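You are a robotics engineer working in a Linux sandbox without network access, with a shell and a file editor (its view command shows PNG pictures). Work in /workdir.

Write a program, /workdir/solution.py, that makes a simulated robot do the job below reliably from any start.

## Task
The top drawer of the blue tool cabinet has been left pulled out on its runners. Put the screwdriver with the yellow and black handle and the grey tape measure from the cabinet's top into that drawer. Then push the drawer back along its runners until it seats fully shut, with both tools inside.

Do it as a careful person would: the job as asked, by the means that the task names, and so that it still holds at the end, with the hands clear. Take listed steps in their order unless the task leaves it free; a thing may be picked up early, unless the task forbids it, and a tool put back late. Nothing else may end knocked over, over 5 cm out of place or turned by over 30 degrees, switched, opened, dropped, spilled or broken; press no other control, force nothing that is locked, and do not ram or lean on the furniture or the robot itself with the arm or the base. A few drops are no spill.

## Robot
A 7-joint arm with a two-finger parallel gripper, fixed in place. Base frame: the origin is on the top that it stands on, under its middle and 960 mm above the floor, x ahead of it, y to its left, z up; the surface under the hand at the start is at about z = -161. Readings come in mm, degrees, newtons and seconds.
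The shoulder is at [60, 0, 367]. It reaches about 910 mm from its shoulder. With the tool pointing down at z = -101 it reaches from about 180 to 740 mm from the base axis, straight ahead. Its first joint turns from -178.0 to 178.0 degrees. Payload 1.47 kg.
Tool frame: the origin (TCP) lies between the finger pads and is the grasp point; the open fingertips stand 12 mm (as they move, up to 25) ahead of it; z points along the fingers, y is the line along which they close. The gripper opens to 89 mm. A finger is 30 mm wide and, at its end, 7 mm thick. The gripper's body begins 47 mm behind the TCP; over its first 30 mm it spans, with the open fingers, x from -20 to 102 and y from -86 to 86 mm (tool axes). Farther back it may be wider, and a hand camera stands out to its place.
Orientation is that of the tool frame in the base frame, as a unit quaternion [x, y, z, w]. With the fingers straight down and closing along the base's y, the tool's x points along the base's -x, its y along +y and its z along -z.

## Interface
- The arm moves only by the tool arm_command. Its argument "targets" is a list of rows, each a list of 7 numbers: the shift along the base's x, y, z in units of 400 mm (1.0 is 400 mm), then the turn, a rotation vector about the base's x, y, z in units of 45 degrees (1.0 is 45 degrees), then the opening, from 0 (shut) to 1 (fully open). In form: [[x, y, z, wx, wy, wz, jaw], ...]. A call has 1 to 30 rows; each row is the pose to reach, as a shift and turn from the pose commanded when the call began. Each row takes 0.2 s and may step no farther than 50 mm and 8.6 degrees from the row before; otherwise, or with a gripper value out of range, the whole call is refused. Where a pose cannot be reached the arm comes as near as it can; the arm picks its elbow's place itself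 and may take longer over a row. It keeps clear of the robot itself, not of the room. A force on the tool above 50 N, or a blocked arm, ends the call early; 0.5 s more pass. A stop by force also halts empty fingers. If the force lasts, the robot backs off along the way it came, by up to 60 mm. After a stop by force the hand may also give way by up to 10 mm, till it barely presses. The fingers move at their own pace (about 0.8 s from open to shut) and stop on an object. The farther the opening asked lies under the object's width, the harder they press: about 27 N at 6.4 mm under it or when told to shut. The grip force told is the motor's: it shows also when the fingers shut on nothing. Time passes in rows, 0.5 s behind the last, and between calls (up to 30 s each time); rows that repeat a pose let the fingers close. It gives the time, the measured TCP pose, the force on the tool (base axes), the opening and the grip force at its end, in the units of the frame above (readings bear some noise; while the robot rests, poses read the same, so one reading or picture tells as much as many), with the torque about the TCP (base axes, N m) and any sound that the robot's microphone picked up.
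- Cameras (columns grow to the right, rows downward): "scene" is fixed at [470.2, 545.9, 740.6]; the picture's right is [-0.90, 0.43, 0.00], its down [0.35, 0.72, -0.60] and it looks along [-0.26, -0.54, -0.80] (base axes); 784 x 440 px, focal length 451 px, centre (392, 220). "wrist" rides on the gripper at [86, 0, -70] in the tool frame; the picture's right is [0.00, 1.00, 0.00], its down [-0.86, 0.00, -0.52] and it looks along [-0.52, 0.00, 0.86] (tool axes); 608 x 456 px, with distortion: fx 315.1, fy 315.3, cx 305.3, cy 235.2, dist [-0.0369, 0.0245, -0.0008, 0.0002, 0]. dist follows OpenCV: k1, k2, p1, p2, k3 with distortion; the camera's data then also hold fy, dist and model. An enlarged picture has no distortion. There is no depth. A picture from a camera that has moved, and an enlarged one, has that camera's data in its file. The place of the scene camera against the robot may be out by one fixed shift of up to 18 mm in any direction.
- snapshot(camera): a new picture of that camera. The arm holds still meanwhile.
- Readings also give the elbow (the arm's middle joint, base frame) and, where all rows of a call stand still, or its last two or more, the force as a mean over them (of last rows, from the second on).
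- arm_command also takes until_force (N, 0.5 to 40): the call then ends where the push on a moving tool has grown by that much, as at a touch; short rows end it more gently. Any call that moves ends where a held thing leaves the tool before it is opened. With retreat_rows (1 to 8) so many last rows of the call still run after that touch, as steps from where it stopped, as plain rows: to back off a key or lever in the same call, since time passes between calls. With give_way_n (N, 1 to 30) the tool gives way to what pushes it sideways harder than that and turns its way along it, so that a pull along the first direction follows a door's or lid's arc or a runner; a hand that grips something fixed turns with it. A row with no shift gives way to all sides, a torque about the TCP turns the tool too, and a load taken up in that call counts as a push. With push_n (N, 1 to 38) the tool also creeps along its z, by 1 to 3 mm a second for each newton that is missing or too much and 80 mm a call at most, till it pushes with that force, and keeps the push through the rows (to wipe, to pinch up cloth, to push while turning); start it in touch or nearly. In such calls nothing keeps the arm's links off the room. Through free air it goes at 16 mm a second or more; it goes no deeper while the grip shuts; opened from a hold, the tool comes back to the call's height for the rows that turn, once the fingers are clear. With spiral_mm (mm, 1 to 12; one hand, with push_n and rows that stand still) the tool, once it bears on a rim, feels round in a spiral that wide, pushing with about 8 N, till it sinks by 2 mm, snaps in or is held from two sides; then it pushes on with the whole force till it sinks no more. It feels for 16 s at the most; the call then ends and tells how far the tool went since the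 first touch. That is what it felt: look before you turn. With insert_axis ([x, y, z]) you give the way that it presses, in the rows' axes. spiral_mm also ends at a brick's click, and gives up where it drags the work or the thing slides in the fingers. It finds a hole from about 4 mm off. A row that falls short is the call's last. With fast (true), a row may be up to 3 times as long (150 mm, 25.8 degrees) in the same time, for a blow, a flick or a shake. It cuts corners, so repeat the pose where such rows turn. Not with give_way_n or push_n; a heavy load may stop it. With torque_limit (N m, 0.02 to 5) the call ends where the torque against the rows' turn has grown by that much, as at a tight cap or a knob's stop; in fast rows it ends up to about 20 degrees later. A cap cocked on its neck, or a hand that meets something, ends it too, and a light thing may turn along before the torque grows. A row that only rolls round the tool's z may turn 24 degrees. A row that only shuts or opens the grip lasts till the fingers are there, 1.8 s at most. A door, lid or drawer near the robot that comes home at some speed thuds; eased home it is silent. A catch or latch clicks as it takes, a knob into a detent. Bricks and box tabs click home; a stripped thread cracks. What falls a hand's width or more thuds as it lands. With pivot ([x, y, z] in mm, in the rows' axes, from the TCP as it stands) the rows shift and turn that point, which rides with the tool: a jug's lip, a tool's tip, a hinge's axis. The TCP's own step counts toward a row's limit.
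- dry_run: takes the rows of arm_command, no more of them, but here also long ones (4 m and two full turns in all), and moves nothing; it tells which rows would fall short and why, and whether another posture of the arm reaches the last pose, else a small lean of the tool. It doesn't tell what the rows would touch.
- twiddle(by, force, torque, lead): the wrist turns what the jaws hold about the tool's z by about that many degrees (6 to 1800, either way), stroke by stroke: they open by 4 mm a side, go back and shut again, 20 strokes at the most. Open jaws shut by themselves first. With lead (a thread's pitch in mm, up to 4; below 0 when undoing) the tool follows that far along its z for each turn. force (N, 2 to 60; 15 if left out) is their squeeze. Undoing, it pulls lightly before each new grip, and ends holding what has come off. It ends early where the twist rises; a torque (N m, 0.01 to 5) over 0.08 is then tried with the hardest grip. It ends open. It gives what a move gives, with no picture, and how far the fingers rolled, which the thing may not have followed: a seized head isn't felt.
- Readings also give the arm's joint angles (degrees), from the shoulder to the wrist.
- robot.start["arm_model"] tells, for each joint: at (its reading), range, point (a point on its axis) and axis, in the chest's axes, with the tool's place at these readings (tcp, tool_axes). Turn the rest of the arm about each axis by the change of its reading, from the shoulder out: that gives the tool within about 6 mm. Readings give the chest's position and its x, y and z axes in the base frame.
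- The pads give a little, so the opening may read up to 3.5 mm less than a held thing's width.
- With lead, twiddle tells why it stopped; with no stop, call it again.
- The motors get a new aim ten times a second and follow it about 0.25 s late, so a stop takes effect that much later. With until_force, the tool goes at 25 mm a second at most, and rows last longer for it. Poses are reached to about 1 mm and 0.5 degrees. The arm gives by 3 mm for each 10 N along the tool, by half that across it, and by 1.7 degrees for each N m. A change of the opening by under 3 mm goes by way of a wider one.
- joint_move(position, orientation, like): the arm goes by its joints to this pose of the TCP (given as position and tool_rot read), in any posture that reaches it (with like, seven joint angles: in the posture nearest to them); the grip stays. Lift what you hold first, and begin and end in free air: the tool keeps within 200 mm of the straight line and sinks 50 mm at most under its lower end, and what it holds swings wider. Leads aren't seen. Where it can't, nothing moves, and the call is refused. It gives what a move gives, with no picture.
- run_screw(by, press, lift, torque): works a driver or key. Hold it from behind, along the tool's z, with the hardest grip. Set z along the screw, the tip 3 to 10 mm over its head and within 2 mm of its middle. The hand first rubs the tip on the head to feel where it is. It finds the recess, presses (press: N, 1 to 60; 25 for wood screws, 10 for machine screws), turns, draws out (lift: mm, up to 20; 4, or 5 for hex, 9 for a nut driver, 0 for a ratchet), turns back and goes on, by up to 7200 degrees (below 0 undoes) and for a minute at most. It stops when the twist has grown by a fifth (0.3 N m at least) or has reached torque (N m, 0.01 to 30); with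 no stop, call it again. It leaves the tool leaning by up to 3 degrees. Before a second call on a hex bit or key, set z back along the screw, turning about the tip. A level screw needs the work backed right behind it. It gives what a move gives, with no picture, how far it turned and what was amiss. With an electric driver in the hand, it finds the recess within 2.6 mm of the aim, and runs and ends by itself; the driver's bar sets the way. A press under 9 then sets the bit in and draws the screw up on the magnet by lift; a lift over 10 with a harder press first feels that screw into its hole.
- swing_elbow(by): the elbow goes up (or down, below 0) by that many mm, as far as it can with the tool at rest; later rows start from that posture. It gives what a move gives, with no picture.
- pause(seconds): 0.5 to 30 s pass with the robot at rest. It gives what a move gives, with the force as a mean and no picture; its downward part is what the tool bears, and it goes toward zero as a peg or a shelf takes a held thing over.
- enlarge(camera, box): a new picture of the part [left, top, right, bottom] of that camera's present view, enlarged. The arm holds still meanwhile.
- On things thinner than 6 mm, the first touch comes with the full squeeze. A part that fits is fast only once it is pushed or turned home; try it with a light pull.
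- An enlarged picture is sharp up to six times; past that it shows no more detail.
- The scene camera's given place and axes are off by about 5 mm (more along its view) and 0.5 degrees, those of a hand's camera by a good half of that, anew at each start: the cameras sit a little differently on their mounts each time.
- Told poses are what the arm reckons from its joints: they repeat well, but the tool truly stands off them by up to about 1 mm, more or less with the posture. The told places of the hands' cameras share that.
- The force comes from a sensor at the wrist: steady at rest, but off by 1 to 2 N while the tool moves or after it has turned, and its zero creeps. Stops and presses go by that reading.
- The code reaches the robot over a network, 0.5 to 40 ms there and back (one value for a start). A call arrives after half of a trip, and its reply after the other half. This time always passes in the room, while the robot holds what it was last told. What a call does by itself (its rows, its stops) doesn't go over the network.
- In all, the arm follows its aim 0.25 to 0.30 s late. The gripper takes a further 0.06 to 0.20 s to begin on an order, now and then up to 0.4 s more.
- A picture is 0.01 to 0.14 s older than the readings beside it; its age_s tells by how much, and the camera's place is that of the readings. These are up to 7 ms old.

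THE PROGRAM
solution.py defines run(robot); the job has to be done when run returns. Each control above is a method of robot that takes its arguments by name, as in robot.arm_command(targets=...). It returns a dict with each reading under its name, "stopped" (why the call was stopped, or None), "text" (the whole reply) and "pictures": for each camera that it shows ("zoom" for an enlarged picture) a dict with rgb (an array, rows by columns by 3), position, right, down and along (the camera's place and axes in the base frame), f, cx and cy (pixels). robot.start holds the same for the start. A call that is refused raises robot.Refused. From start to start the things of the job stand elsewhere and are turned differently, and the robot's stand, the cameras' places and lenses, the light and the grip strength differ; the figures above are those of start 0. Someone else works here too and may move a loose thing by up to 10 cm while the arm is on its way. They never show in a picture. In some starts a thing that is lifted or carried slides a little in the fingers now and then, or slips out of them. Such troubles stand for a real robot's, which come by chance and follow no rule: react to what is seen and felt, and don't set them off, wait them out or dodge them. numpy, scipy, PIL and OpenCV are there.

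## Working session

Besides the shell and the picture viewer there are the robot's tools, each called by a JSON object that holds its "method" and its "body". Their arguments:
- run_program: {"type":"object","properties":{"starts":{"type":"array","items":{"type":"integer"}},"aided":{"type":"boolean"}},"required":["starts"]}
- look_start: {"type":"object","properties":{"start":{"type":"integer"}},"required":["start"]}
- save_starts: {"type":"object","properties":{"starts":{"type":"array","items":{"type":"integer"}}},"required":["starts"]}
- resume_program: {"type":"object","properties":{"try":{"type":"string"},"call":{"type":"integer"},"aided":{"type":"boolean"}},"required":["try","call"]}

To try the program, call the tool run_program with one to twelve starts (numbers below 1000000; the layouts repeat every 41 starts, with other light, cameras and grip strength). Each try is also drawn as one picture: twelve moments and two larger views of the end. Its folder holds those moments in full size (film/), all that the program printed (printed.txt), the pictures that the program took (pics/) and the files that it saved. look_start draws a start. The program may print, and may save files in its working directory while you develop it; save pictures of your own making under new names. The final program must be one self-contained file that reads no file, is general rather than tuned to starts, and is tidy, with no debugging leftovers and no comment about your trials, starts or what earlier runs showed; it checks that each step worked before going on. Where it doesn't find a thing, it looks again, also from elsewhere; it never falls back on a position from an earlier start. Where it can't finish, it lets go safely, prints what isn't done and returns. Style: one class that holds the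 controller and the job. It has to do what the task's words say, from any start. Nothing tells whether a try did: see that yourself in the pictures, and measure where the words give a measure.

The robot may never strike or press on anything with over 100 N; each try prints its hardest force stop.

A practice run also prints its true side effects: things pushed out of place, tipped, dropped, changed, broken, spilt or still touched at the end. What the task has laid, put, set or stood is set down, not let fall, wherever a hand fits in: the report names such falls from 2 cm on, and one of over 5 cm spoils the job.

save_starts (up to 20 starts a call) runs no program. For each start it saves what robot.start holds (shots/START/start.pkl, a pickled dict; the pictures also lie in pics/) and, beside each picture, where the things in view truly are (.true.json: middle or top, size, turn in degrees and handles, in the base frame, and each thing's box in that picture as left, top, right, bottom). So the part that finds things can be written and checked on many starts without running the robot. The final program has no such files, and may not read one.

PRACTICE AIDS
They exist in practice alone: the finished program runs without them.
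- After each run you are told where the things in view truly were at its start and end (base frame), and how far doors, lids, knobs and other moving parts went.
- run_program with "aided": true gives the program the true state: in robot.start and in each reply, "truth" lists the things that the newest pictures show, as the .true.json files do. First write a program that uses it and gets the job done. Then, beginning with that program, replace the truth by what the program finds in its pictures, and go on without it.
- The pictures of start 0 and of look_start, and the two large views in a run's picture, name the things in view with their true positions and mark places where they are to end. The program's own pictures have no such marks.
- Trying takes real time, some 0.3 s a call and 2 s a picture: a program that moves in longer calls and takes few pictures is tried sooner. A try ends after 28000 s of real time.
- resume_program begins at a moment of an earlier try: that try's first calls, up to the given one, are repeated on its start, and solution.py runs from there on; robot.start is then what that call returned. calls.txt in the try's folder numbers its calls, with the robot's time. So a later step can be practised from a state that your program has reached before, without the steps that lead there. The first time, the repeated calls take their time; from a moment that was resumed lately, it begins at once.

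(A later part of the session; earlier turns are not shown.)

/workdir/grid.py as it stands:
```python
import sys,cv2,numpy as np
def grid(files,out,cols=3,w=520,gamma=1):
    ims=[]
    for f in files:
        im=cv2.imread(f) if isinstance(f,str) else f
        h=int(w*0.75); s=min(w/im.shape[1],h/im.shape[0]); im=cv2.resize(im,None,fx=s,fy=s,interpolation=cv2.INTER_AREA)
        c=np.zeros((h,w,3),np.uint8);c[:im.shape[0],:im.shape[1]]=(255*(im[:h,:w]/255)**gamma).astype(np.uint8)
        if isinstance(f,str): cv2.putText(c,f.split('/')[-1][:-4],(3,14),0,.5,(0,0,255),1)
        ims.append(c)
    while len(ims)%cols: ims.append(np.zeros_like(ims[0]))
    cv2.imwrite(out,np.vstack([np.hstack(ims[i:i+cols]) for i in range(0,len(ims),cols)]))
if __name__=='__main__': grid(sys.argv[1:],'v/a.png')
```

```bash
cd /workdir; cat src/3_class.py
```

```text
class DrawerJob:
    """The controller and the job."""

    def __init__(self, robot):
        self.robot = robot
        self.reading = robot.start
        self.opening = FULL_GAP   # the gap that the fingers were last told to take
        self.cabinet = None       # pose of the cabinet's frame
        self.extension = None     # how far the drawer stands out
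        self.tools = {}           # name -> pose, for the tools that have been seen
        self.hints = {}           # name -> where to look first for a tool that is missing
        self.heights = {}         # level -> map of the other loose things on that surface
        self.clutter = {}         # level -> those things as obstacles

    # ---------------------------------------------------------------- moving

    @property
    def hand(self):
        pose = frame(self.reading["position"])
        pose[:3, :3] = Rotation.from_quat(self.reading["tool_rot"]).as_matrix()
        return pose

    @property
    def gap(self):
        return self.reading["finger_gap"]

    def rows(self, poses, openings):
        """Command rows for poses, with turns that run on evenly past half a turn."""
        start, last, rows = self.hand, np.zeros(3), []
        for pose, opening in zip(poses, openings):
            turn = turn_between(start, pose)
            other = turn * (1 - 360 / max(np.linalg.norm(turn), 1e-6))
            last = min(turn, other, key=lambda option: np.linalg.norm(option - last))
            row = [*(pose[:3, 3] - start[:3, 3]) / 400, *last / 45, min(opening / FULL_GAP, 1.0)]
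            rows.append([float(value) for value in row])
        return rows

    def move(self, path, step=35.0, **options):
        """Go through the poses of a path; False if the arm stopped or fell short."""
        poses = subdivide([self.hand, *path], step, 7.0)
        while poses:
            part, poses = poses[:22], poses[22:]
            rows = self.rows(part, [self.opening] * len(part))
            self.reading = self.robot.arm_command(targets=rows, **options)
            distance, angle = apart(self.hand, part[-1])
            if self.reading["stopped"] or distance > 6 or angle > 3:
                return False
        return True

    def set_fingers(self, opening):
        self.opening = opening
        self.reading = self.robot.arm_command(targets=self.rows([self.hand], [opening]))

    def reachable(self, legs):
        """Whether the arm can follow legs, given as (path, opening), from where it stands."""
        poses = [pose for path, _ in legs for pose in path]
        openings = [opening for path, opening in legs for _ in path]
        keep = np.unique(np.linspace(0, len(poses) - 1, 30).round().astype(int))
        rows = self.rows([poses[k] for k in keep], [openings[k] for k in keep])
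        try:
            reply = self.robot.dry_run(targets=rows)
        except self.robot.Refused:
            return False
        return not str(reply.get("would fall short")).startswith("row")

    def jump(self, pose):
        """Go to a pose in free air by the joints, into the plain elbow-up posture."""
        like = [heading(outward(pose)), 0.0, 0.0, 130.0, 0.0, 50.0, -twist(pose)]
        try:
            self.reading = self.robot.joint_move(
                position=pose[:3, 3].tolist(), like=like,
                orientation=Rotation.from_matrix(pose[:3, :3]).as_quat().tolist())
        except self.robot.Refused:
            return False
        return not self.reading["stopped"]

    def routes(self, goal, opening):
        """Paths for the empty hand that keep clear of everything, the most direct first."""
        start, obstacles = self.hand, self.obstacles() + self.floors()
        for level, radius in ((100, 0), (150, 250), (200, 300), (-200, 0)):
            first, last = (self.raised(pose, level, radius) for pose in (start, goal))
            path = [start, *arc(first, last), goal]
            spare = min(0.0, self.room([start], opening, obstacles)) - 1
            if self.room(subdivide(path, 20, 10), opening, obstacles) >= spare:
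                yield [pose for before, pose in zip(path, path[1:]) if max(apart(before, pose)) > 0.1] or [goal]

    @staticmethod
    def raised(pose, level, radius):
        """The pose brought up to a level and out to a distance from the arm's first axis."""
        out = max(0.0, radius - np.hypot(*(pose[:2, 3] - SHOULDER[:2])))
        return shifted(pose, out * outward(pose) + max(0.0, level - pose[2, 3]) * UP)

    def travel(self, goal):
        """Take the empty hand to a pose; False if no way leads there."""
        for path in self.routes(goal, self.opening):
            if self.reachable([(path, self.opening)]):
                return self.move(path, step=45)
        return False

    # ------------------------------------------------------------- obstacles

    def obstacles(self, without=None):
        """The cabinet's edges, the drawer's walls and the loose things."""
        cabinet, out = self.cabinet, self.extension
        back, side, inner = -CABINET_DEPTH, CABINET_HALF_WIDTH, DRAWER_HALF_WIDTH
        table = [
            prism(cabinet, (back, -side, -32), (0, side, -14), margin=12),
            prism(cabinet, (-RIM_WIDTH, -side, 0), (0, side, RIM_HEIGHT), margin=2),
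            prism(cabinet, (back, -side, 0), (back + RIM_WIDTH, side, RIM_HEIGHT), margin=2),
            prism(cabinet, (out - FRONT_THICKNESS, -side, -300), (out, side, DRAWER_TOP), margin=10),
            prism(cabinet, (out, -inner, PULL_LEVEL - 10), (out + PULL_DEPTH, inner, PULL_LEVEL + 8)),
        ]
        for sign in (-1, 1):
            table.append(prism(cabinet, (back, sign * side, 0), (0, sign * (side - RIM_WIDTH), RIM_HEIGHT), margin=2))
            table.append(prism(cabinet, (back, sign * inner, -300), (out, sign * (inner + 10), DRAWER_TOP), margin=10))
        for name, pose in self.tools.items():
            if name != without:
                table += self.tool_obstacles(name, pose)
        return table + sum(self.clutter.values(), [])

    def floors(self):
        """The cabinet's top and the drawer's floor as obstacles."""
        back, side, inner = -CABINET_DEPTH, CABINET_HALF_WIDTH, DRAWER_HALF_WIDTH
        return [prism(self.cabinet, (back, -side, -32), (0, side, 0), margin=10),
                prism(self.cabinet, (back, -inner, -300), (self.extension, inner, DRAWER_FLOOR), margin=10)]

    @staticmethod
    def tool_obstacles(name, pose):
        level = frame(pose[:3, 3], heading(pose[:3, 0]))
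        if name == SCREWDRIVER:
            return [prism(level, (-88, 0, -15), (-14, 0, 16), 17, margin=6),
                    prism(level, (0, 0, -15), (100, 0, 4), 4, margin=6)]
        half = np.abs(level[:3, :3].T @ pose[:3, :3]) @ [36, CASE_HALF_WIDTH, 34]
        return [prism(level, -half, half, margin=6)]

    @staticmethod
    def room(poses, opening, obstacles):
        """The least room that the hand and the wrist behind it have at the given poses."""
        wrists = [frame(wrist_centre(pose)) for pose in poses]
        return min(clearance(poses, hand_spheres(opening), STAND + obstacles),
                   clearance(wrists, np.array([[0, 0, 0, 55.0]]), obstacles))

    def in_cabinet(self, pose):
        return (np.linalg.inv(self.cabinet) @ pose)[:3, 3]

    @staticmethod
    def surface_under(pose):
        return DRAWER_FLOOR if pose[2, 3] < DRAWER_TOP else 0.0

    # -------------------------------------------------------------- planning

    @staticmethod
    def grips(name, pose):
        """Ways to take a tool: a point, a line to close along, and whether it can be carried so."""
        if name == SCREWDRIVER:
            across = np.cross(UP, pose[:3, 0])
            handle = [(x, 31, abs(x + 42) / 30, True) for x in (-42, -55, -28, -68, -15)]
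            weak = [(-85, 31, 2.0, False)] + [(x, 6, 1 + x / 60, False) for x in (20, 40, 60, 80)]
            return [SimpleNamespace(point=(x, 0, 0), line=across, width=width, spare=28, bite=13,
                                    cost=cost, firm=firm) for x, width, cost, firm in handle + weak]
        ways = [(1, 32, 30, 0.0), (0, 72, 17, 3.0), (2, 67, 22, 2.0)]
        return [SimpleNamespace(point=(0, 0, 0), line=pose[:3, axis], width=width, spare=spare, bite=20,
                                cost=cost, firm=True)
                for axis, width, spare, cost in ways if abs(pose[2, axis]) < 0.5]

    def grasps(self, name, pose, firm=True):
        """The hand poses that take a tool without touching anything else, the best first."""
        obstacles, floor, found = self.obstacles(without=name), self.surface_under(pose), []
        grips = [grip for grip in self.grips(name, pose) if grip.firm or not firm]
        steepest = 36 if firm else 60
        for grip, flip, pitch, roll in product(grips, (-90, 90), range(-steepest, steepest + 1, 12),
                                               range(-12, 13, 6)):
            opening = grip.width + grip.spare
            centre, yaw = apply(pose, grip.point), heading(grip.line) + flip
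            hand = frame(centre, yaw, roll=180 + roll) @ frame(pitch=pitch)
            hand = hand @ frame((0, 0, grip.bite - fingertip(grip.width)))
            lowest = min(apply(hand, (x, y * (gap / 2 + 7), fingertip(gap)))[2] for gap in (opening, grip.width)
                         for x in (-FINGER_HALF_WIDTH, FINGER_HALF_WIDTH) for y in (-1, 1))
            back = max(0.0, (floor + 3 - lowest) / -hand[2, 2])
            hand = hand @ frame((0, 0, -back))
            hover = hand @ frame((0, 0, -HOVER))
            effort = max(strain(hand), strain(hover))
            if grip.bite - back < 5 or effort > 1.3:
                continue
            room = self.room([blend(hand, hover, share) for share in (0, 0.3, 0.6, 1)], opening, obstacles)
            if room < 0:
                continue
            # Closing rolls the tool into line with the pads.
            rolled = frame(centre, yaw, roll=roll) @ np.linalg.inv(frame(centre, yaw)) @ pose
            cost = (grip.cost + (pitch / 24) ** 2 + (roll / 9) ** 2 + 3 * effort ** 2
                    + 2 * max(0.0, 1 - room / 14))
            found.append(SimpleNamespace(hand=hand, hover=hover, opening=opening, width=grip.width, cost=cost,
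                                         held=np.linalg.inv(hand) @ rolled, pose=pose))
        return sorted(found, key=lambda grasp: grasp.cost)

    def places(self, name, grasp):
        """Hand poses that set a held tool down in the drawer, the best first."""
        pose = grasp.pose
        obstacles = self.obstacles(without=name)
        rest = pose.copy()
        rest[:3, 3] = (0, 0, pose[2, 3] - self.surface_under(pose))
        rest = frame(yaw=-heading(pose[:3, 0])) @ rest
        middle = (self.extension - FRONT_THICKNESS) / 2
        spots = product(middle + np.arange(-30, 31, 15), np.arange(-240, 241, 20),
                        (90, -90, 70, -70, 110, -110, 0, 180))
        release, found = min(grasp.width + 16, FULL_GAP), []
        for x, y, yaw in spots:
            tool = self.cabinet @ frame((x, y, DRAWER_FLOOR), yaw) @ rest
            hand = tool @ np.linalg.inv(grasp.held)
            above = shifted(hand, 200 * UP)
            effort = max(strain(hand), strain(above))
            if effort > 1.1:
                continue
            room = clearance([tool, shifted(tool, 100 * UP), shifted(tool, 150 * UP)], tool_spheres(name), STAND + obstacles)
            if room < 0:
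                continue
            room = min(room, self.room([blend(hand, above, share) for share in np.linspace(0, 1, 7)],
                                       release, obstacles))
            if room >= 0:
                distance, angle = apart(grasp.hand, above)
                cost = 3 * effort ** 2 + 4 * max(0.0, 1 - room / 25) ** 2 + distance / 600 + angle / 300
                found.append(SimpleNamespace(hand=hand, release=release, cost=cost))
        return sorted(found, key=lambda place: place.cost)

    def carries(self, name, grasp, place):
        """Paths that bring a held tool from its grasp to over its place, the lowest first."""
        start, obstacles = grasp.hand, self.obstacles(without=name)
        spheres, floor = tool_spheres(name), self.surface_under(grasp.pose)
        slides = [np.zeros(3)] + [length * way for length in (40, 90, 140)
                                  for way in (outward(start), grasp.pose[:3, 0], -grasp.pose[:3, 0])]
        spare = min(0.0, clearance([grasp.pose], spheres, STAND + obstacles)) - 1
        for height, slide, radius in product((45, 90, 125), slides, (0, 260)):
            lifted = [shifted(start, 10 * UP), shifted(start, 10 * UP + slide)] if slide.any() else []
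            first = self.raised(shifted(start, slide), start[2, 3] - floor + height, radius)
            last = shifted(place.hand, (height - DRAWER_FLOOR) * UP)
            path = [*lifted, *arc(first, last)]
            poses = subdivide([start, *path], 20, 8)
            if (max(strain(pose) for pose in poses) < 1.3
                    and clearance([pose @ grasp.held for pose in poses], spheres, STAND + obstacles) >= spare
                    and self.room(poses, grasp.width, obstacles) >= 0):
                yield path

    def approaches(self, grasps):
        """The grasps that the arm can get to, each with the way there."""
        for grasp in grasps:
            for path in self.routes(grasp.hover, grasp.opening):
                if self.reachable([([*path, grasp.hand], grasp.opening)]):
                    yield grasp, path
                    break

    def plan_transfer(self, name):
        """A grasp, a place in the drawer and the ways to and between them."""
        for grasp, approach in self.approaches(self.grasps(name, self.tools[name])[:25]):
            for place in self.places(name, grasp)[:12:3]:
                for carry in islice(self.carries(name, grasp, place), 3):
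                    if self.reachable([([*approach, grasp.hand], grasp.opening),
                                       ([*carry, place.hand], grasp.width)]):
                        return SimpleNamespace(approach=approach, grasp=grasp, carry=carry, place=place, shift=None)
        return None

    def plan_slide(self, name):
        """A way to slide a tool that cannot be taken well to where it can."""
        pose, obstacles = self.tools[name], self.obstacles(without=name)
        spheres = tool_spheres(name)
        spare = min(0.0, clearance([pose], spheres, STAND + obstacles)) - 1
        slides = []
        for length, turn in product((50, 90, 130, 180), range(0, 360, 30)):
            shift = apply(frame(yaw=heading(pose[:3, 0]) + turn), (length, 0, 0))
            path = subdivide([pose, shifted(pose, shift)], 10, 10)
            if (clearance(path, spheres, STAND + obstacles) >= spare
                    and clearance(path[-1:], spheres, STAND + obstacles) >= 0):
                grasps = self.grasps(name, path[-1])
                if grasps:
                    slides.append((grasps[0].cost + length / 80, shift))
        slides.sort(key=lambda slide: slide[0])
        for grasp, approach in self.approaches(self.grasps(name, pose, firm=False)[:25] if slides else []):
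            for _, shift in slides[:6]:
                path = subdivide([grasp.hand, shifted(grasp.hand, shift)], 20, 10)
                if (self.room(path, grasp.opening, obstacles) >= 0
                        and self.reachable([([*approach, grasp.hand], grasp.opening), (path, grasp.width)])):
                    return SimpleNamespace(approach=approach, grasp=grasp, shift=shift)
        return None
```

```bash
cd /workdir; cat src/4_sight.py src/5_job.py src/9_trace.py
```

```text
    # ---------------------------------------------------------------- seeing

    def take_view(self, camera="wrist"):
        return make_view(self.robot.snapshot(camera=camera)["pictures"][camera], self.hand, self.gap)

    def locate(self):
        """Find the cabinet roughly from afar, then exactly from above its drawer."""
        views = [make_view(self.reading["pictures"][camera], self.hand, self.gap) for camera in ("scene", "wrist")]
        for azimuth in (0, 60, -60, -120, 0):
            rim = find_rim(views[0])
            ends = (rim, rim @ frame((-CABINET_DEPTH, 0, 0), 180))
            self.cabinet = max(ends, key=lambda end: sum(find_front(view, end).area for view in views))
            if self.jump(self.overlook()):
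                view = self.take_view()
                self.cabinet = fit_rim(view, self.cabinet)
                if self.cabinet is not None and (front := find_front(view, self.cabinet)).score > FAINT:
                    self.extension = front.extension
                    self.look(view)
                    return True
            self.jump(hand_down(apply(frame(yaw=azimuth), (420, 0, 330)), azimuth))
            views = [self.take_view("wrist"), self.take_view("scene")]
        return False

    def look(self, view=None):
        """Bring up to date what the hand's camera shows; gives the names of the tools that it shows."""
        view, seen = view or self.take_view(), []
        grounds = {level: ground for level in (0.0, DRAWER_FLOOR)
                   if (ground := surface(view, self.cabinet, self.extension, level))}
        for level, ground in grounds.items():
            shown, heights = find_clutter(ground)
            self.heights[level] = np.where(shown, heights, np.maximum(heights, self.heights.get(level, 0)))
            self.clutter[level] = clutter_obstacles(ground, self.heights[level])
        for name in LOOKS:
            known = self.tools.get(name)
            home = None if known is None else grounds.get(self.surface_under(known))
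            matches = [find_tool(ground, name, known if ground is home else None) for ground in grounds.values()]
            best = max(filter(None, matches), key=lambda match: match.score, default=None)
            if best and best.score >= SURE:
                self.tools[name] = best.pose
                seen.append(name)
            elif best and best.score >= FAINT:
                self.hints[name] = best.pose
            elif home and sample(view, home.own, apply(known, tool_spheres(name)[:, :3])).all():
                self.forget(name)
        return seen

    def forget(self, name, near=None):
        known = self.tools.pop(name, None)
        self.hints[name] = known if near is None else near

    def overlook(self):
        """The hand pose from which its camera sees the open drawer and the top's front."""
        return hand_down(apply(self.cabinet, (125, 0, 300)), heading(self.cabinet[:3, 0]))

    def vantage(self, point, height, turn):
        """A hand pose from which its camera sees a point."""
        spot = frame(point)
        pose = self.raised(shifted(spot, 30 * outward(spot)), max(point[2] + height, 120), 280)
        return hand_down(pose[:3, 3], heading(outward(pose)) + turn)

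    def vantages(self, name):
        """Hand poses to look for a tool from: round any hint at its place, then all over the cabinet."""
        side = 1.0 if self.in_cabinet(np.eye(4))[1] < 0 else -1.0
        general = [self.vantage(apply(self.cabinet, (x, y * side, 0)), height, turn * side) for x, y, height, turn in (
            (-170, 200, 260, 0), (-340, 220, 220, 30), (-60, -230, 240, 0), (-120, 60, 190, -40),
            (-330, -260, 220, 0), (-200, 260, 150, -60))]
        general += [hand_down(apply(self.cabinet, (x, y, level)), heading(self.cabinet[:3, 0]))
                    for x, y, level in ((125, 0, 300), (170, -150, 130), (170, 150, 130))]
        for pose in general:
            if (hint := self.hints.pop(name, None)) is not None:
                yield from (self.vantage(hint[:3, 3], 190, turn) for turn in (0, 60, -60))
                self.hints.pop(name, None)
            yield pose

    def search(self, name):
        """Look for a tool until its place is known; False if it shows nowhere."""
        for pose in self.vantages(name):
            if name in self.tools:
                break
            self.opening = FULL_GAP
            if self.travel(pose):
                self.look()
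        return name in self.tools

    def stowed(self, name):
        return name in self.tools and self.surface_under(self.tools[name]) == DRAWER_FLOOR

    # --------------------------------------------------------------- the job

    def holds(self, grasp):
        return max(2.0, grasp.width - 10) < self.gap < grasp.width + 8

    def still_there(self, name):
        """Look again; True if the tool shows where it was thought to be."""
        expected = self.tools[name]
        if name not in self.look():
            self.forget(name, self.hints.get(name, expected))
            return False
        return apart(self.tools[name], expected)[0] < 12

    def pick(self, name, plan):
        """Take the tool; True if it is then held."""
        grasp = plan.grasp
        self.opening = grasp.opening
        if not self.move(plan.approach, step=45):
            return False
        self.move([grasp.hand], step=5, until_force=5)
        if apart(self.hand, grasp.hand)[0] < 5 and self.between_fingers(name):
            self.set_fingers(0)
            if self.holds(grasp):
                return True
            self.set_fingers(grasp.opening)
        print(f"The {name} is not between the fingers; looking again.")
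        self.move([grasp.hover], step=20)
        self.still_there(name)
        return False

    def between_fingers(self, name):
        """Whether the tool that the open fingers have come down on lies as expected."""
        pose, view = self.tools[name], self.take_view()
        ground = surface(view, self.cabinet, self.extension, self.surface_under(pose))
        match = polish(view, ground.tones, LOOKS[name].model, pose)
        print("between", name, round(match.score, 2), np.round(apart(match.pose, pose), 1))
        return match.score > FAINT and apart(match.pose, pose)[0] < 12

    def lower(self, pose):
        """Lower the held tool until it touches; gives how far above a pose that was."""
        self.move([shifted(pose, 20 * UP)], step=5, until_force=4)
        if not self.reading["stopped"]:
            self.move([shifted(pose, -12 * UP)], step=2.5, until_force=4)
        return self.hand[2, 3] - pose[2, 3]

    def release(self, opening, level):
        """Open the fingers and rise to a level."""
        self.set_fingers(opening)
        self.move([shifted(self.hand, 50 * UP)], step=15)
        self.move([self.raised(self.hand, level, 0)])

    def put(self, name, plan):
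        """Carry the held tool to the drawer and set it down there."""
        grasp, place, level = plan.grasp, plan.place, plan.carry[-1][2, 3]
        arrived = self.move(plan.carry[:1], step=15) and self.move(plan.carry[1:], step=30)
        if arrived and self.holds(grasp) and self.lower(place.hand) > 14 and self.holds(grasp):
            # Something is in the way: take the next best place.
            self.move([self.raised(self.hand, level, 0)], step=20)
            place = next((other for other in self.places(name, grasp)
                          if apart(other.hand, place.hand)[0] > 90), place)
            arrived = self.move(arc(self.hand, self.raised(place.hand, level, 0)), step=30)
            if arrived:
                self.lower(place.hand)
        if not self.holds(grasp):
            print(f"The {name} slipped out of the fingers; looking for it.")
            self.forget(name, shifted(self.hand, -self.hand[2, 3] * UP))
            self.release(place.release, level)
            return
        if not arrived:
            print(f"The way to the drawer is blocked; setting the {name} back.")
            self.move(arc(self.hand, self.raised(grasp.hand, self.hand[2, 3], 0)), step=20)
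            self.lower(grasp.hand)
        self.tools[name] = self.hand @ grasp.held
        self.release(place.release, level)
        self.still_there(name)

    def slide(self, name, plan):
        """Slide the held tool along its surface and let go of it there."""
        grasp = plan.grasp
        self.move([shifted(self.hand, plan.shift)], step=10, until_force=8)
        self.tools[name] = shifted(grasp.pose, self.hand[:3, 3] - grasp.hand[:3, 3])
        self.set_fingers(grasp.opening)
        self.move([self.hand @ frame((0, 0, -HOVER))], step=20)
        self.still_there(name)

    def stow(self, name):
        """Bring a tool into the drawer, as far as there is a way to."""
        confirmed = False
        for _ in range(14):
            if not self.search(name) or self.stowed(name):
                return
            plan = self.plan_transfer(name) or self.plan_slide(name)
            if plan is None:
                return
            if not confirmed:
                self.opening = plan.grasp.opening
                self.move(plan.approach, step=45)
                confirmed = self.still_there(name)
                continue
            confirmed = False
            if self.pick(name, plan):
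                (self.put if plan.shift is None else self.slide)(name, plan)

    def review(self):
        """Look over the drawer, and straighten the arm if its elbow has wandered."""
        self.opening = FULL_GAP
        if self.travel(self.overlook()) and abs(self.reading["joint angles"][2]) > 45:
            self.jump(self.overlook())
        self.look()

    def push_line(self):
        """The way to the open drawer's pull, and the hand's poses before it and just past its shut place."""
        along = heading(self.cabinet[:3, 0])
        touch, lines = PULL_DEPTH + FINGER_HALF_WIDTH, []
        for y in np.arange(-240, 241, 30):
            first, last = (hand_down(apply(self.cabinet, (x, y, PULL_LEVEL + 2)), along)
                           for x in (self.extension + touch + 25, touch - 25))
            room = clearance(subdivide([first, last], 20, 10), hand_spheres(0), STAND)
            if room >= 0:
                effort = max(strain(first), strain(shifted(first, 150 * UP)), strain(last))
                lines.append((abs(y) / 200 + 3 * effort ** 2 + max(0.0, 1 - room / 20), first, last))
        for _, first, last in sorted(lines, key=lambda line: line[0]):
            above = shifted(first, 130 * UP)
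            for path in self.routes(above, 0):
                if self.reachable([([*path, *subdivide([above, first, last], 80, 30)], 0)]):
                    return path, first, last
        return None

    def shut(self):
        """Push the drawer home with the closed fingers; True if it then sits at its stop."""
        line = self.push_line()
        if line is None:
            return False
        path, first, last = line
        self.opening, way = 0, self.cabinet[:3, 0]
        seated = False
        if self.move(path, step=45) and self.move([first], step=5, until_force=5):
            if self.move([shifted(last, 50 * way)], step=5, until_force=SEATING_FORCE):
                self.move([last], step=2.5, until_force=SEATING_FORCE - 5)
            left = self.in_cabinet(self.hand)[0] - PULL_DEPTH - FINGER_HALF_WIDTH
            print("left", round(left, 1), "click" in self.reading["text"])
            seated = bool(self.reading["stopped"]) and left < 8
            self.move([shifted(self.hand, 35 * way)], step=15)
        self.move([self.raised(self.hand, 170, 0)])
        return seated

    def work(self):
        """Do the job; gives what is not done, or None."""
        if not self.locate():
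            return "the cabinet with its open drawer was not found"
        for name in LOOKS:
            self.search(name)
        for name in [*LOOKS] * 3:
            if not self.stowed(name):
                self.stow(name)
                self.review()
        missing = [name for name in LOOKS if not self.stowed(name)]
        if missing:
            return f"the {' and the '.join(missing)} could not be put into the drawer, which is left open"
        return None if self.shut() else "the drawer did not seat"

    def run(self):
        try:
            undone = self.work()
        except self.robot.Refused as refusal:
            undone = f"the robot refused a command ({refusal})"
            if self.opening == 0 and self.gap > 2:
                self.lower(shifted(self.hand, (DRAWER_FLOOR + 30 - self.hand[2, 3]) * UP))
                self.release(min(self.gap + 16, FULL_GAP), 120)
        print(f"Not done: {undone}." if undone else "Both tools are in the drawer and it is shut.")


def run(robot):
    DrawerJob(robot).run()


import pickle as _pickle
def _log(*a):
    with open('trace.txt', 'a') as f: print(*a, file=f)
_print = print
def print(*a, **k):
    _print(*a, **k)
    if not k: _log("#", *a)
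_JOB = []
class _Trace:
    def __init__(self, robot):
        self._r = robot; self.start = robot.start; self.Refused = robot.Refused; self.shots = []
    def __getattr__(self, name):
        def call(**kw):
            r = getattr(self._r, name)(**kw)
            if name == "dry_run":
                if r.get("would fall short"): _log("   . dry", len(kw["targets"]), str(r.get("would fall short"))[:120])
            elif name in ("arm_command", "joint_move"):
                extra = [x for x in r["text"].split("\n") if x.startswith("heard")]
                _log("   .", name[:3], len(kw.get("targets", [])), r["time"], r["position"], "F", r["force"], "gap", r["finger_gap"], [round(q) for q in r["joint angles"]], (r["stopped"] or "")[:60], *extra)
            elif name == "snapshot":
                J = _JOB[0]
                _log("   . snapshot", len(self.shots))
                self.shots.append(dict(pic=r["pictures"][kw["camera"]], hand=J.hand, gap=J.gap, t=J.reading["time"], cabinet=J.cabinet, ext=J.extension, tools=dict(J.tools), clutter=dict(J.clutter), truth=r.get("truth")))
                _pickle.dump(self.shots, open("shots.pkl", "wb"))
            return r
        return call
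_find = find_tool
def find_tool(ground, name, guess=None):
    m = _find(ground, name, guess)
    if m and m.score > 0.1: _log("      ", name[:5], int(ground.level), "%.2f" % m.score, m.pose[:3, 3].round(), round(heading(m.pose[:3, 0])))
    return m
def run(robot):
    J = DrawerJob(_Trace(robot)); _JOB[:] = [J]
    J.run()
    _log("cabinet", J.cabinet[:2, 3].round(1), round(heading(J.cabinet[:3, 0]), 1), J.extension)
```

```bash
cd /workdir; ls; ls -d */*010* 2>/dev/null | head -20; cat t_over.py; cat lib.py | head -60
```

```text
base.py
build.sh
dev_plan.py
dump.py
feat.py
feat2.py
grid.py
lib.py
mont.py
pics
rec.pkl
runs
shots
shots.py
side.py
solution.py
src
start0
t_cab.py
t_carry.py
t_clut.py
t_over.py
t_rec.py
t_rim.py
t_show.py
t_tools.py
tab.py
v
runs/010_start44
runs/010_start45
runs/010_start46
runs/010_start47
runs/010_start48
runs/010_start49
runs/010_start50
runs/010_start51
runs/010_start52
runs/010_start53
runs/010_start54
runs/010_start55
import pickle,sys
exec(open('src/1_head.py').read()+open('src/2_vision.py').read())
from grid import grid
def draw(im,v,model,pose,col):
    for tone,p in model.items():
        if tone.startswith('not'): continue
        for u in project(v,apply(pose,np.array(p)[::2,:3])):
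            if np.abs(u).max()<2000: cv2.circle(im,tuple(int(a) for a in u.round()),1,col,-1)
ims=[]
for a in sys.argv[1:]:
    r,k,*lv=a.split(':');S=pickle.load(open(f'runs/{r}/shots.pkl','rb'));s=S[int(k)];C,ext=S[-1]['cabinet'],S[-1]['ext'] or 220
    v=make_view(s['pic'],s['hand'],s['gap'])
    if lv==['c']:
        T=v.tones;T={k:i*v.clear for k,i in T.items()};m=np.dstack([T['blue'],T['pale'],T['yellow']]);m=((m+1)*127).astype(np.uint8)
        C=fit_rim(v,s['cabinet'])
        if C is not None: f=find_front(v,C);draw(m,v,front_model(),f.pose,(255,255,255));print(a,f.score,f.extension)
        else: print(a,'no rim')
    else:
        g=surface(v,C,ext,-161 if lv else 0)
        m=np.dstack([g.tones['blue'],g.tones['pale'],np.maximum(g.tones['yellow'],g.tones['brown'])]);m=((m+1)*127).astype(np.uint8)
        for n in LOOKS:
            f=find_tool(g,n,s['tools'].get(n) if n in s['tools'] and (s['tools'][n][2,3]<-35)==bool(lv) else None)
            if f and f.score>.1: draw(m,v,LOOKS[n].model,f.pose,(255,255,255));print(a,n,round(f.score,2),f.pose[:3,3].round())
    ims+=[s['pic']['rgb'][...,::-1],m]
grid(ims,"v/a.png",4,390)
import json,pickle,numpy as np,cv2
def load(i):
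    s=pickle.load(open(f'shots/{i}/start.pkl','rb'))
    t={}
    for c in ('scene','wrist'):
        for th in json.load(open(f'shots/{i}/pics/000_{c}.true.json'))['things']:
            t.setdefault(th['name'],th)
    return s,t
def loadpic(path):
    p=json.load(open(path.replace('.png','.json')))
    p={k:(np.array(v) if isinstance(v,list) else v) for k,v in p.items()}
    p['rgb']=cv2.imread(path)[...,::-1].copy()
    return p
def proj(p,X):
    X=np.asarray(X,float)-p['position']
    z=X@p['along']; x=X@p['right']/z; y=X@p['down']/z
    if 'dist' in p:
        k1,k2,p1,p2,k3=p['dist']; r=x*x+y*y; g=1+k1*r+k2*r*r+k3*r**3
        x,y=x*g+2*p1*x*y+p2*(r+2*x*x), y*g+p1*(r+2*y*y)+2*p2*x*y
    return np.stack([p['f']*x+p['cx'],p.get('fy',p['f'])*y+p['cy']],-1)
def ray(p,uv):
    uv=np.asarray(uv,float).reshape(-1,1,2)
    K=np.array([[p['f'],0,p['cx']],[0,p.get('fy',p['f']),p['cy']],[0,0,1]])
    n=cv2.undistortPoints(uv,K,np.array(p.get('dist',np.zeros(5)),float)).reshape(-1,2)
    return n[:,:1]*p['right']+n[:,1:]*p['down']+p['along']
def onz(p,uv,z):
    r=ray(p,uv); return p['position']+r*((z-p['position'][2])/r[:,2:])
def ortho(p,o,ex,ey,xs,ys,z):
    X=np.zeros((len(ys),len(xs),3)); X[...,:2]=np.array(o[:2])+xs[None,:,None]*np.array(ex[:2])+ys[:,None,None]*np.array(ey[:2]); X[...,2]=z
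    m=proj(p,X).astype(np.float32)
    return cv2.remap(p['rgb'],m[...,0],m[...,1],cv2.INTER_LINEAR)
def tri(ps,uvs):
    A=np.zeros((3,3));b=np.zeros(3)
    for p,uv in zip(ps,uvs):
        r=ray(p,uv)[0];r/=np.linalg.norm(r);M=np.eye(3)-np.outer(r,r);A+=M;b+=M@p['position']
    return np.linalg.solve(A,b)
```

```bash
cd /workdir; ls runs/010_start54 runs/010_start54/film; cat runs/010_start54/trace.txt | cut -c1-220 | head -120
```

```text
runs/010_start54:
calls.txt
film
film.png
pics
printed.txt
shots.pkl
solution.py
trace.txt

runs/010_start54/film:
00_0s.png
01_13s.png
02_25s.png
03_30s.png
04_41s.png
05_55s.png
06_68s.png
07_81s.png
08_92s.png
09_97s.png
10_109s.png
11_117s.png
   . joi 0 3.6 [479.2, 207.0, 300.1] F [1.0, 1.3, 0.2] gap 88.9 [39, 1, -13, 120, 0, 59, -19] 
   . snapshot 0
       screw -161 0.11 [ 571.  273. -146.] 52
       tape  0 0.26 [299.  -1.  33.] 163
   . arm 12 7.7 [438.4, -170.1, 259.5] F [1.7, 1.1, 0.8] gap 88.9 [10, -6, -34, 135, -4, 51, 4] 
   . snapshot 1
       screw 0 0.85 [ 450. -123.   16.] 51
       tape  0 0.60 [295.   2.  33.] 176
   . arm 13 12.8 [424.0, -156.4, 97.9] F [1.1, 1.3, 0.5] gap 58.7 [5, 17, -25, 144, 19, 22, -88] 
   . snapshot 2
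       screw 0 0.66 [ 452. -122.   16.] 53
   . arm 3 15.3 [427.5, -155.5, 97.9] F [1.1, 1.1, 0.6] gap 58.7 [5, 17, -25, 143, 18, 22, -90] 
   . arm 15 18.9 [426.1, -155.1, 26.6] F [0.1, 0.1, 0.0] gap 58.7 [-6, 30, -12, 140, 30, 12, -99] 
   . snapshot 3
# between screwdriver 0.53 [1.1 1.5]
   . arm 1 20.3 [425.8, -155.0, 26.6] F [-0.2, 0.0, -0.1] gap 32.8 [-6, 30, -12, 140, 30, 12, -99] 
   . arm 4 21.8 [427.3, -156.1, 73.1] F [0.3, 0.0, -1.0] gap 32.8 [2, 22, -21, 142, 25, 18, -95] 
   . arm 12 24.9 [549.9, 91.8, 72.7] F [0.0, 0.4, -1.0] gap 32.8 [44, 37, -32, 120, 37, 33, 10] 
   . arm 22 30.0 [550.7, 90.5, -35.4] F [-0.1, -0.2, -0.7] gap 32.8 [34, 53, -20, 112, 45, 23, 4] 
   . arm 16 33.8 [549.0, 92.0, -113.5] F [-0.2, -0.1, -0.9] gap 32.8 [31, 65, -15, 104, 50, 18, 1] 
   . arm 13 36.5 [550.9, 91.0, -134.4] F [-0.3, -0.1, -0.8] gap 32.8 [29, 69, -14, 100, 50, 18, 1] stopped in row 11: the force on the tool changed by as much 
   . arm 1 37.6 [551.0, 91.0, -134.1] F [-0.1, -0.1, 0.0] gap 46.4 [29, 69, -14, 100, 50, 18, 1] 
   . arm 4 39.0 [549.9, 90.3, -84.7] F [-0.2, 0.0, -0.3] gap 46.4 [31, 61, -17, 107, 48, 20, 2] 
   . arm 5 40.6 [550.4, 90.7, 72.3] F [-0.1, 0.1, -0.1] gap 46.4 [43, 38, -32, 119, 36, 33, 11] 
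   . snapshot 4
       screw -161 0.69 [ 592.   72. -146.] -26
   . arm 13 44.7 [480.6, 191.5, 300.5] F [0.0, -0.1, 0.0] gap 88.9 [57, 0, -32, 121, 0, 59, -21] 
   . snapshot 5
       screw -161 0.72 [ 595.   73. -146.] -23
       tape  0 0.31 [299.  -0.  33.] 167
   . arm 8 49.3 [309.8, 0.9, 105.6] F [0.2, -0.2, 0.0] gap 61.9 [44, -3, -46, 163, -2, 31, 5] 
   . snapshot 6
       tape  0 0.83 [298.   2.  33.] 170
   . arm 1 51.9 [314.0, -0.7, 106.0] F [-0.2, -0.6, 0.0] gap 61.9 [44, -2, -45, 162, 0, 31, 8] 
   . arm 15 55.5 [299.5, 2.2, 37.0] F [-0.1, 0.0, 0.1] gap 61.9 [36, 19, -26, 160, 41, 18, -21] 
   . snapshot 7
# between tape measure 0.46 [2.9 1.5]
   . arm 1 57.0 [299.5, 2.2, 37.2] F [0.0, 0.1, 0.1] gap 32.0 [36, 19, -26, 160, 41, 18, -21] 
   . arm 4 58.4 [298.0, 1.9, 82.8] F [-0.1, 0.1, -2.8] gap 32.0 [47, 3, -46, 165, 12, 24, 0] 
   . arm 14 60.2 [339.8, 114.0, 83.1] F [-2.1, -2.4, 4.9] gap 32.8 [58, 12, -34, 154, 26, 28, 17] stopped in row 7: the force on the tool passed its limit at 
# The way to the drawer is blocked; setting the tape measure back.
   . arm 8 62.4 [298.2, 1.5, 82.5] F [0.0, 0.0, 0.2] gap 32.8 [46, 4, -45, 165, 13, 25, -2] 
   . arm 6 63.4 [298.2, 1.8, 81.3] F [-0.1, -0.1, -2.8] gap 32.0 [47, 4, -45, 165, 14, 25, -2] stopped in row 2: the force on the tool changed by as much a
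   . arm 1 64.6 [298.5, 1.4, 82.5] F [0.0, -0.2, -0.1] gap 47.5 [47, 4, -45, 165, 13, 25, -2] 
   . arm 4 66.0 [298.9, 0.9, 132.4] F [0.0, 0.1, -0.1] gap 47.5 [39, -14, -45, 165, -14, 38, 18] 
   . arm 1 66.8 [298.4, 1.2, 132.6] F [0.1, 0.1, -0.2] gap 47.5 [39, -15, -45, 165, -14, 38, 18] 
   . snapshot 8
       tape  0 0.83 [293.   0.  33.] 172
   . arm 1 69.7 [308.1, -2.2, 106.1] F [-0.1, -0.1, -0.1] gap 61.6 [45, -3, -48, 163, -2, 31, 9] 
   . snapshot 9
       tape  0 0.85 [291.  -1.  33.] 170
   . arm 1 72.1 [306.4, -3.3, 105.6] F [-0.3, 0.1, -0.2] gap 61.6 [45, -4, -48, 164, -3, 31, 9] 
   . arm 14 75.5 [291.2, -0.9, 36.7] F [0.5, 0.1, -0.3] gap 61.6 [37, 19, -27, 162, 44, 18, -24] 
   . snapshot 10
# between tape measure 0.49 [0. 4.]
   . arm 1 77.6 [291.4, -0.9, 36.7] F [0.4, -0.3, 0.0] gap 32.0 [37, 19, -27, 161, 45, 18, -24] 
   . arm 4 79.0 [291.1, -1.1, 81.9] F [0.1, 0.3, -2.8] gap 32.0 [52, 3, -51, 166, 10, 24, 0] 
   . arm 14 81.2 [348.0, 184.2, 84.8] F [-0.2, 0.5, 0.2] gap 0.0 [66, 16, -33, 147, 33, 30, 22] stopped in row 9: the held thing left the tool; the commande
# The tape measure slipped out of the fingers; looking for it.
   . arm 1 82.5 [348.2, 181.8, 84.6] F [0.2, 0.0, 0.1] gap 47.5 [66, 16, -33, 147, 33, 30, 22] 
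   . arm 4 83.8 [348.6, 181.6, 135.2] F [0.2, -0.2, 0.5] gap 47.9 [70, 4, -40, 149, 17, 36, 35] 
   . arm 1 84.6 [348.8, 181.5, 134.9] F [0.1, -0.2, 0.3] gap 47.5 [70, 5, -40, 149, 17, 36, 34] 
   . arm 8 86.9 [373.0, 200.9, 189.9] F [0.1, 0.0, 0.1] gap 88.6 [69, -6, -36, 148, -6, 37, 5] 
   . snapshot 11
       screw -161 0.37 [ 596.   72. -146.] -22
       tape  0 0.54 [323. 124.  16.] 138
   . arm 13 92.1 [322.7, 123.7, 92.2] F [0.3, 0.0, 0.1] gap 88.6 [59, 3, -32, 165, 7, 12, 62] 
   . snapshot 12
       tape  0 0.43 [321. 131.  16.] 145
       tape  -161 0.48 [ 282.  255. -128.] -42
   . arm 16 97.3 [480.0, 191.8, 299.6] F [0.3, 0.0, -0.2] gap 88.6 [60, 0, -36, 121, 0, 59, -21] 
   . snapshot 13
       screw -161 0.74 [ 594.   74. -146.] -23
       tape  0 0.52 [320. 128.  16.] 149
   . arm 13 103.0 [334.1, 118.8, 93.6] F [0.1, -0.2, 0.2] gap 88.6 [61, 8, -39, 156, 32, 29, 25] 
   . snapshot 14
       tape  0 0.41 [319. 133.  16.] 147
       tape  -161 0.53 [ 244.  260. -128.] 146
   . arm 13 107.3 [481.0, 192.0, 300.0] F [0.0, 0.0, 0.2] gap 88.6 [62, 0, -38, 121, 1, 59, -21] 
   . snapshot 15
       screw -161 0.74 [ 593.   75. -146.] -24
       tape  0 0.53 [320. 128.  16.] 153
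   . arm 13 113.0 [334.1, 120.4, 93.2] F [0.2, -0.2, 0.4] gap 88.6 [62, 9, -39, 155, 31, 30, 22] 
   . snapshot 16
       tape  0 0.40 [318. 131.  16.] 152
       tape  -161 0.43 [ 237.  253. -128.] 150
   . arm 13 117.4 [481.0, 192.1, 300.2] F [0.2, -0.1, -0.3] gap 88.6 [63, 1, -39, 121, 1, 59, -21] 
   . snapshot 17
       screw -161 0.73 [ 595.   74. -146.] -23
       tape  0 0.50 [321. 128.  16.] 144
# Not done: the tape measure could not be put into the drawer, which is left open.
cabinet [391.7 103.6] 44.8 221.0
```

View /workdir/runs/010_start54/film.png

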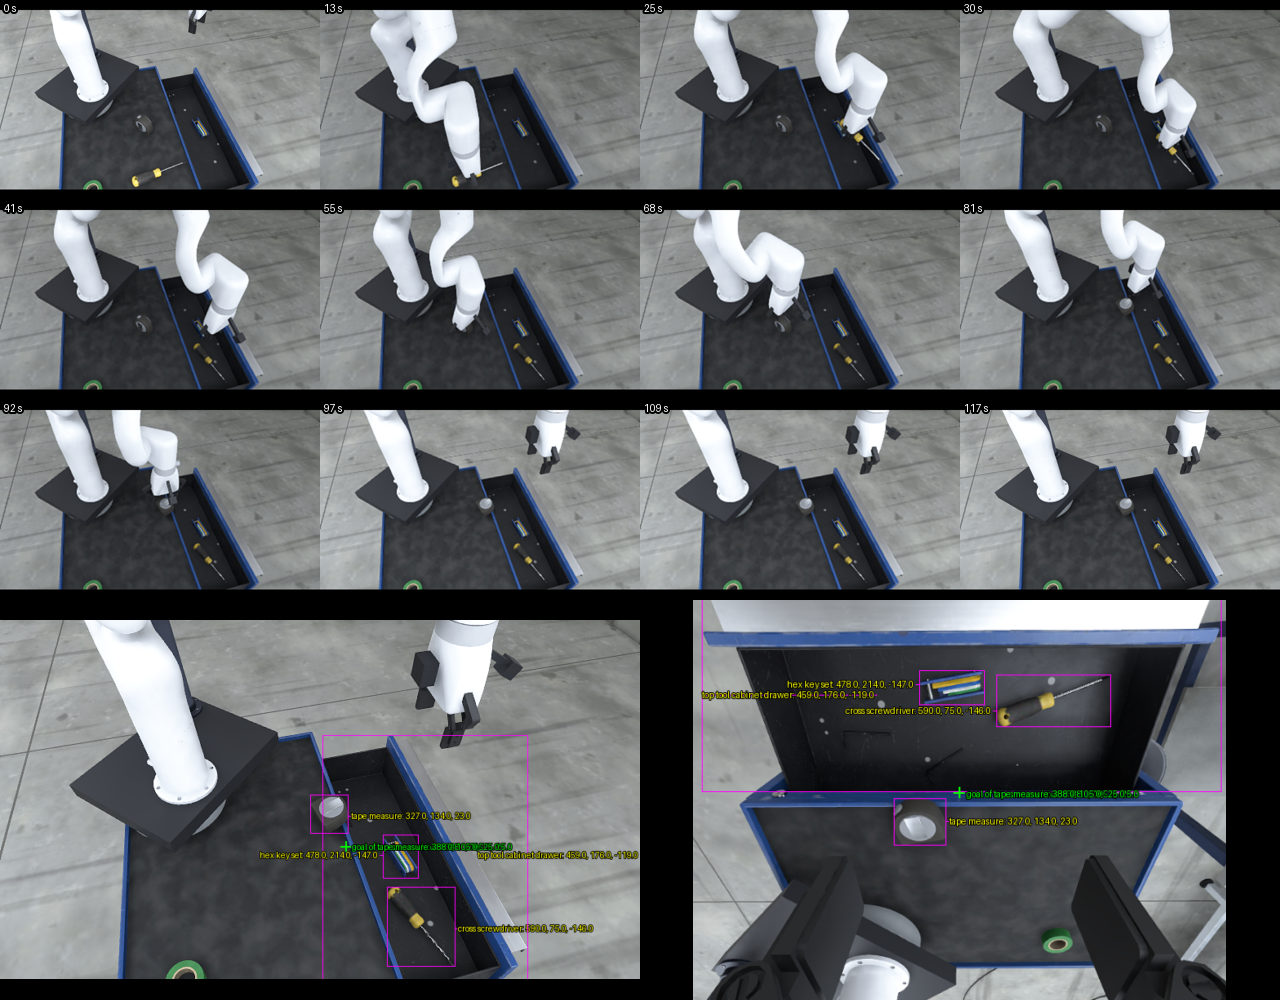

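```bash
cd /workdir; cat runs/010_start54/printed.txt | cut -c1-400; cut -c1-200 runs/010_start54/calls.txt | sed -n 1,70p
```

```text
between screwdriver 0.53 [1.1 1.5]
between tape measure 0.46 [2.9 1.5]
The way to the drawer is blocked; setting the tape measure back.
between tape measure 0.49 [0. 4.]
The tape measure slipped out of the fingers; looking for it.
Not done: the tape measure could not be put into the drawer, which is left open.
1 3.6 s joint_move
2 3.6 s snapshot
3 4.7 s dry_run
4 7.7 s arm_command
5 7.8 s snapshot
6 9.1 s dry_run
7 9.6 s dry_run
8 12.8 s arm_command
9 12.8 s snapshot
10 13.7 s dry_run
11 14.1 s dry_run
12 15.3 s arm_command
13 18.9 s arm_command
14 19.0 s snapshot
15 20.3 s arm_command
16 21.8 s arm_command
17 24.9 s arm_command
18 30.0 s arm_command
19 33.8 s arm_command
20 36.5 s arm_command
21 37.6 s arm_command
22 39.0 s arm_command
23 40.6 s arm_command
24 40.7 s snapshot
25 41.5 s dry_run
26 44.7 s arm_command
27 44.7 s snapshot
28 46.4 s dry_run
29 47.0 s dry_run
30 49.3 s arm_command
31 49.4 s snapshot
32 50.4 s dry_run
33 51.1 s dry_run
34 51.9 s arm_command
35 55.5 s arm_command
36 55.5 s snapshot
37 57.0 s arm_command
38 58.4 s arm_command
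39 60.2 s arm_command
40 62.4 s arm_command
41 63.4 s arm_command
42 64.6 s arm_command
43 66.0 s arm_command
44 66.8 s arm_command
45 66.8 s snapshot
46 67.8 s dry_run
47 68.3 s dry_run
48 69.7 s arm_command
49 69.7 s snapshot
50 70.7 s dry_run
51 71.3 s dry_run
52 72.1 s arm_command
53 75.5 s arm_command
54 75.5 s snapshot
55 77.6 s arm_command
56 79.0 s arm_command
57 81.2 s arm_command
58 82.5 s arm_command
59 83.8 s arm_command
60 84.6 s arm_command
61 84.7 s dry_run
62 86.9 s arm_command
63 86.9 s snapshot
64 88.4 s dry_run
65 88.9 s dry_run
66 92.1 s arm_command
67 92.1 s snapshot
68 93.6 s dry_run
69 97.3 s arm_command
70 97.4 s snapshot
```

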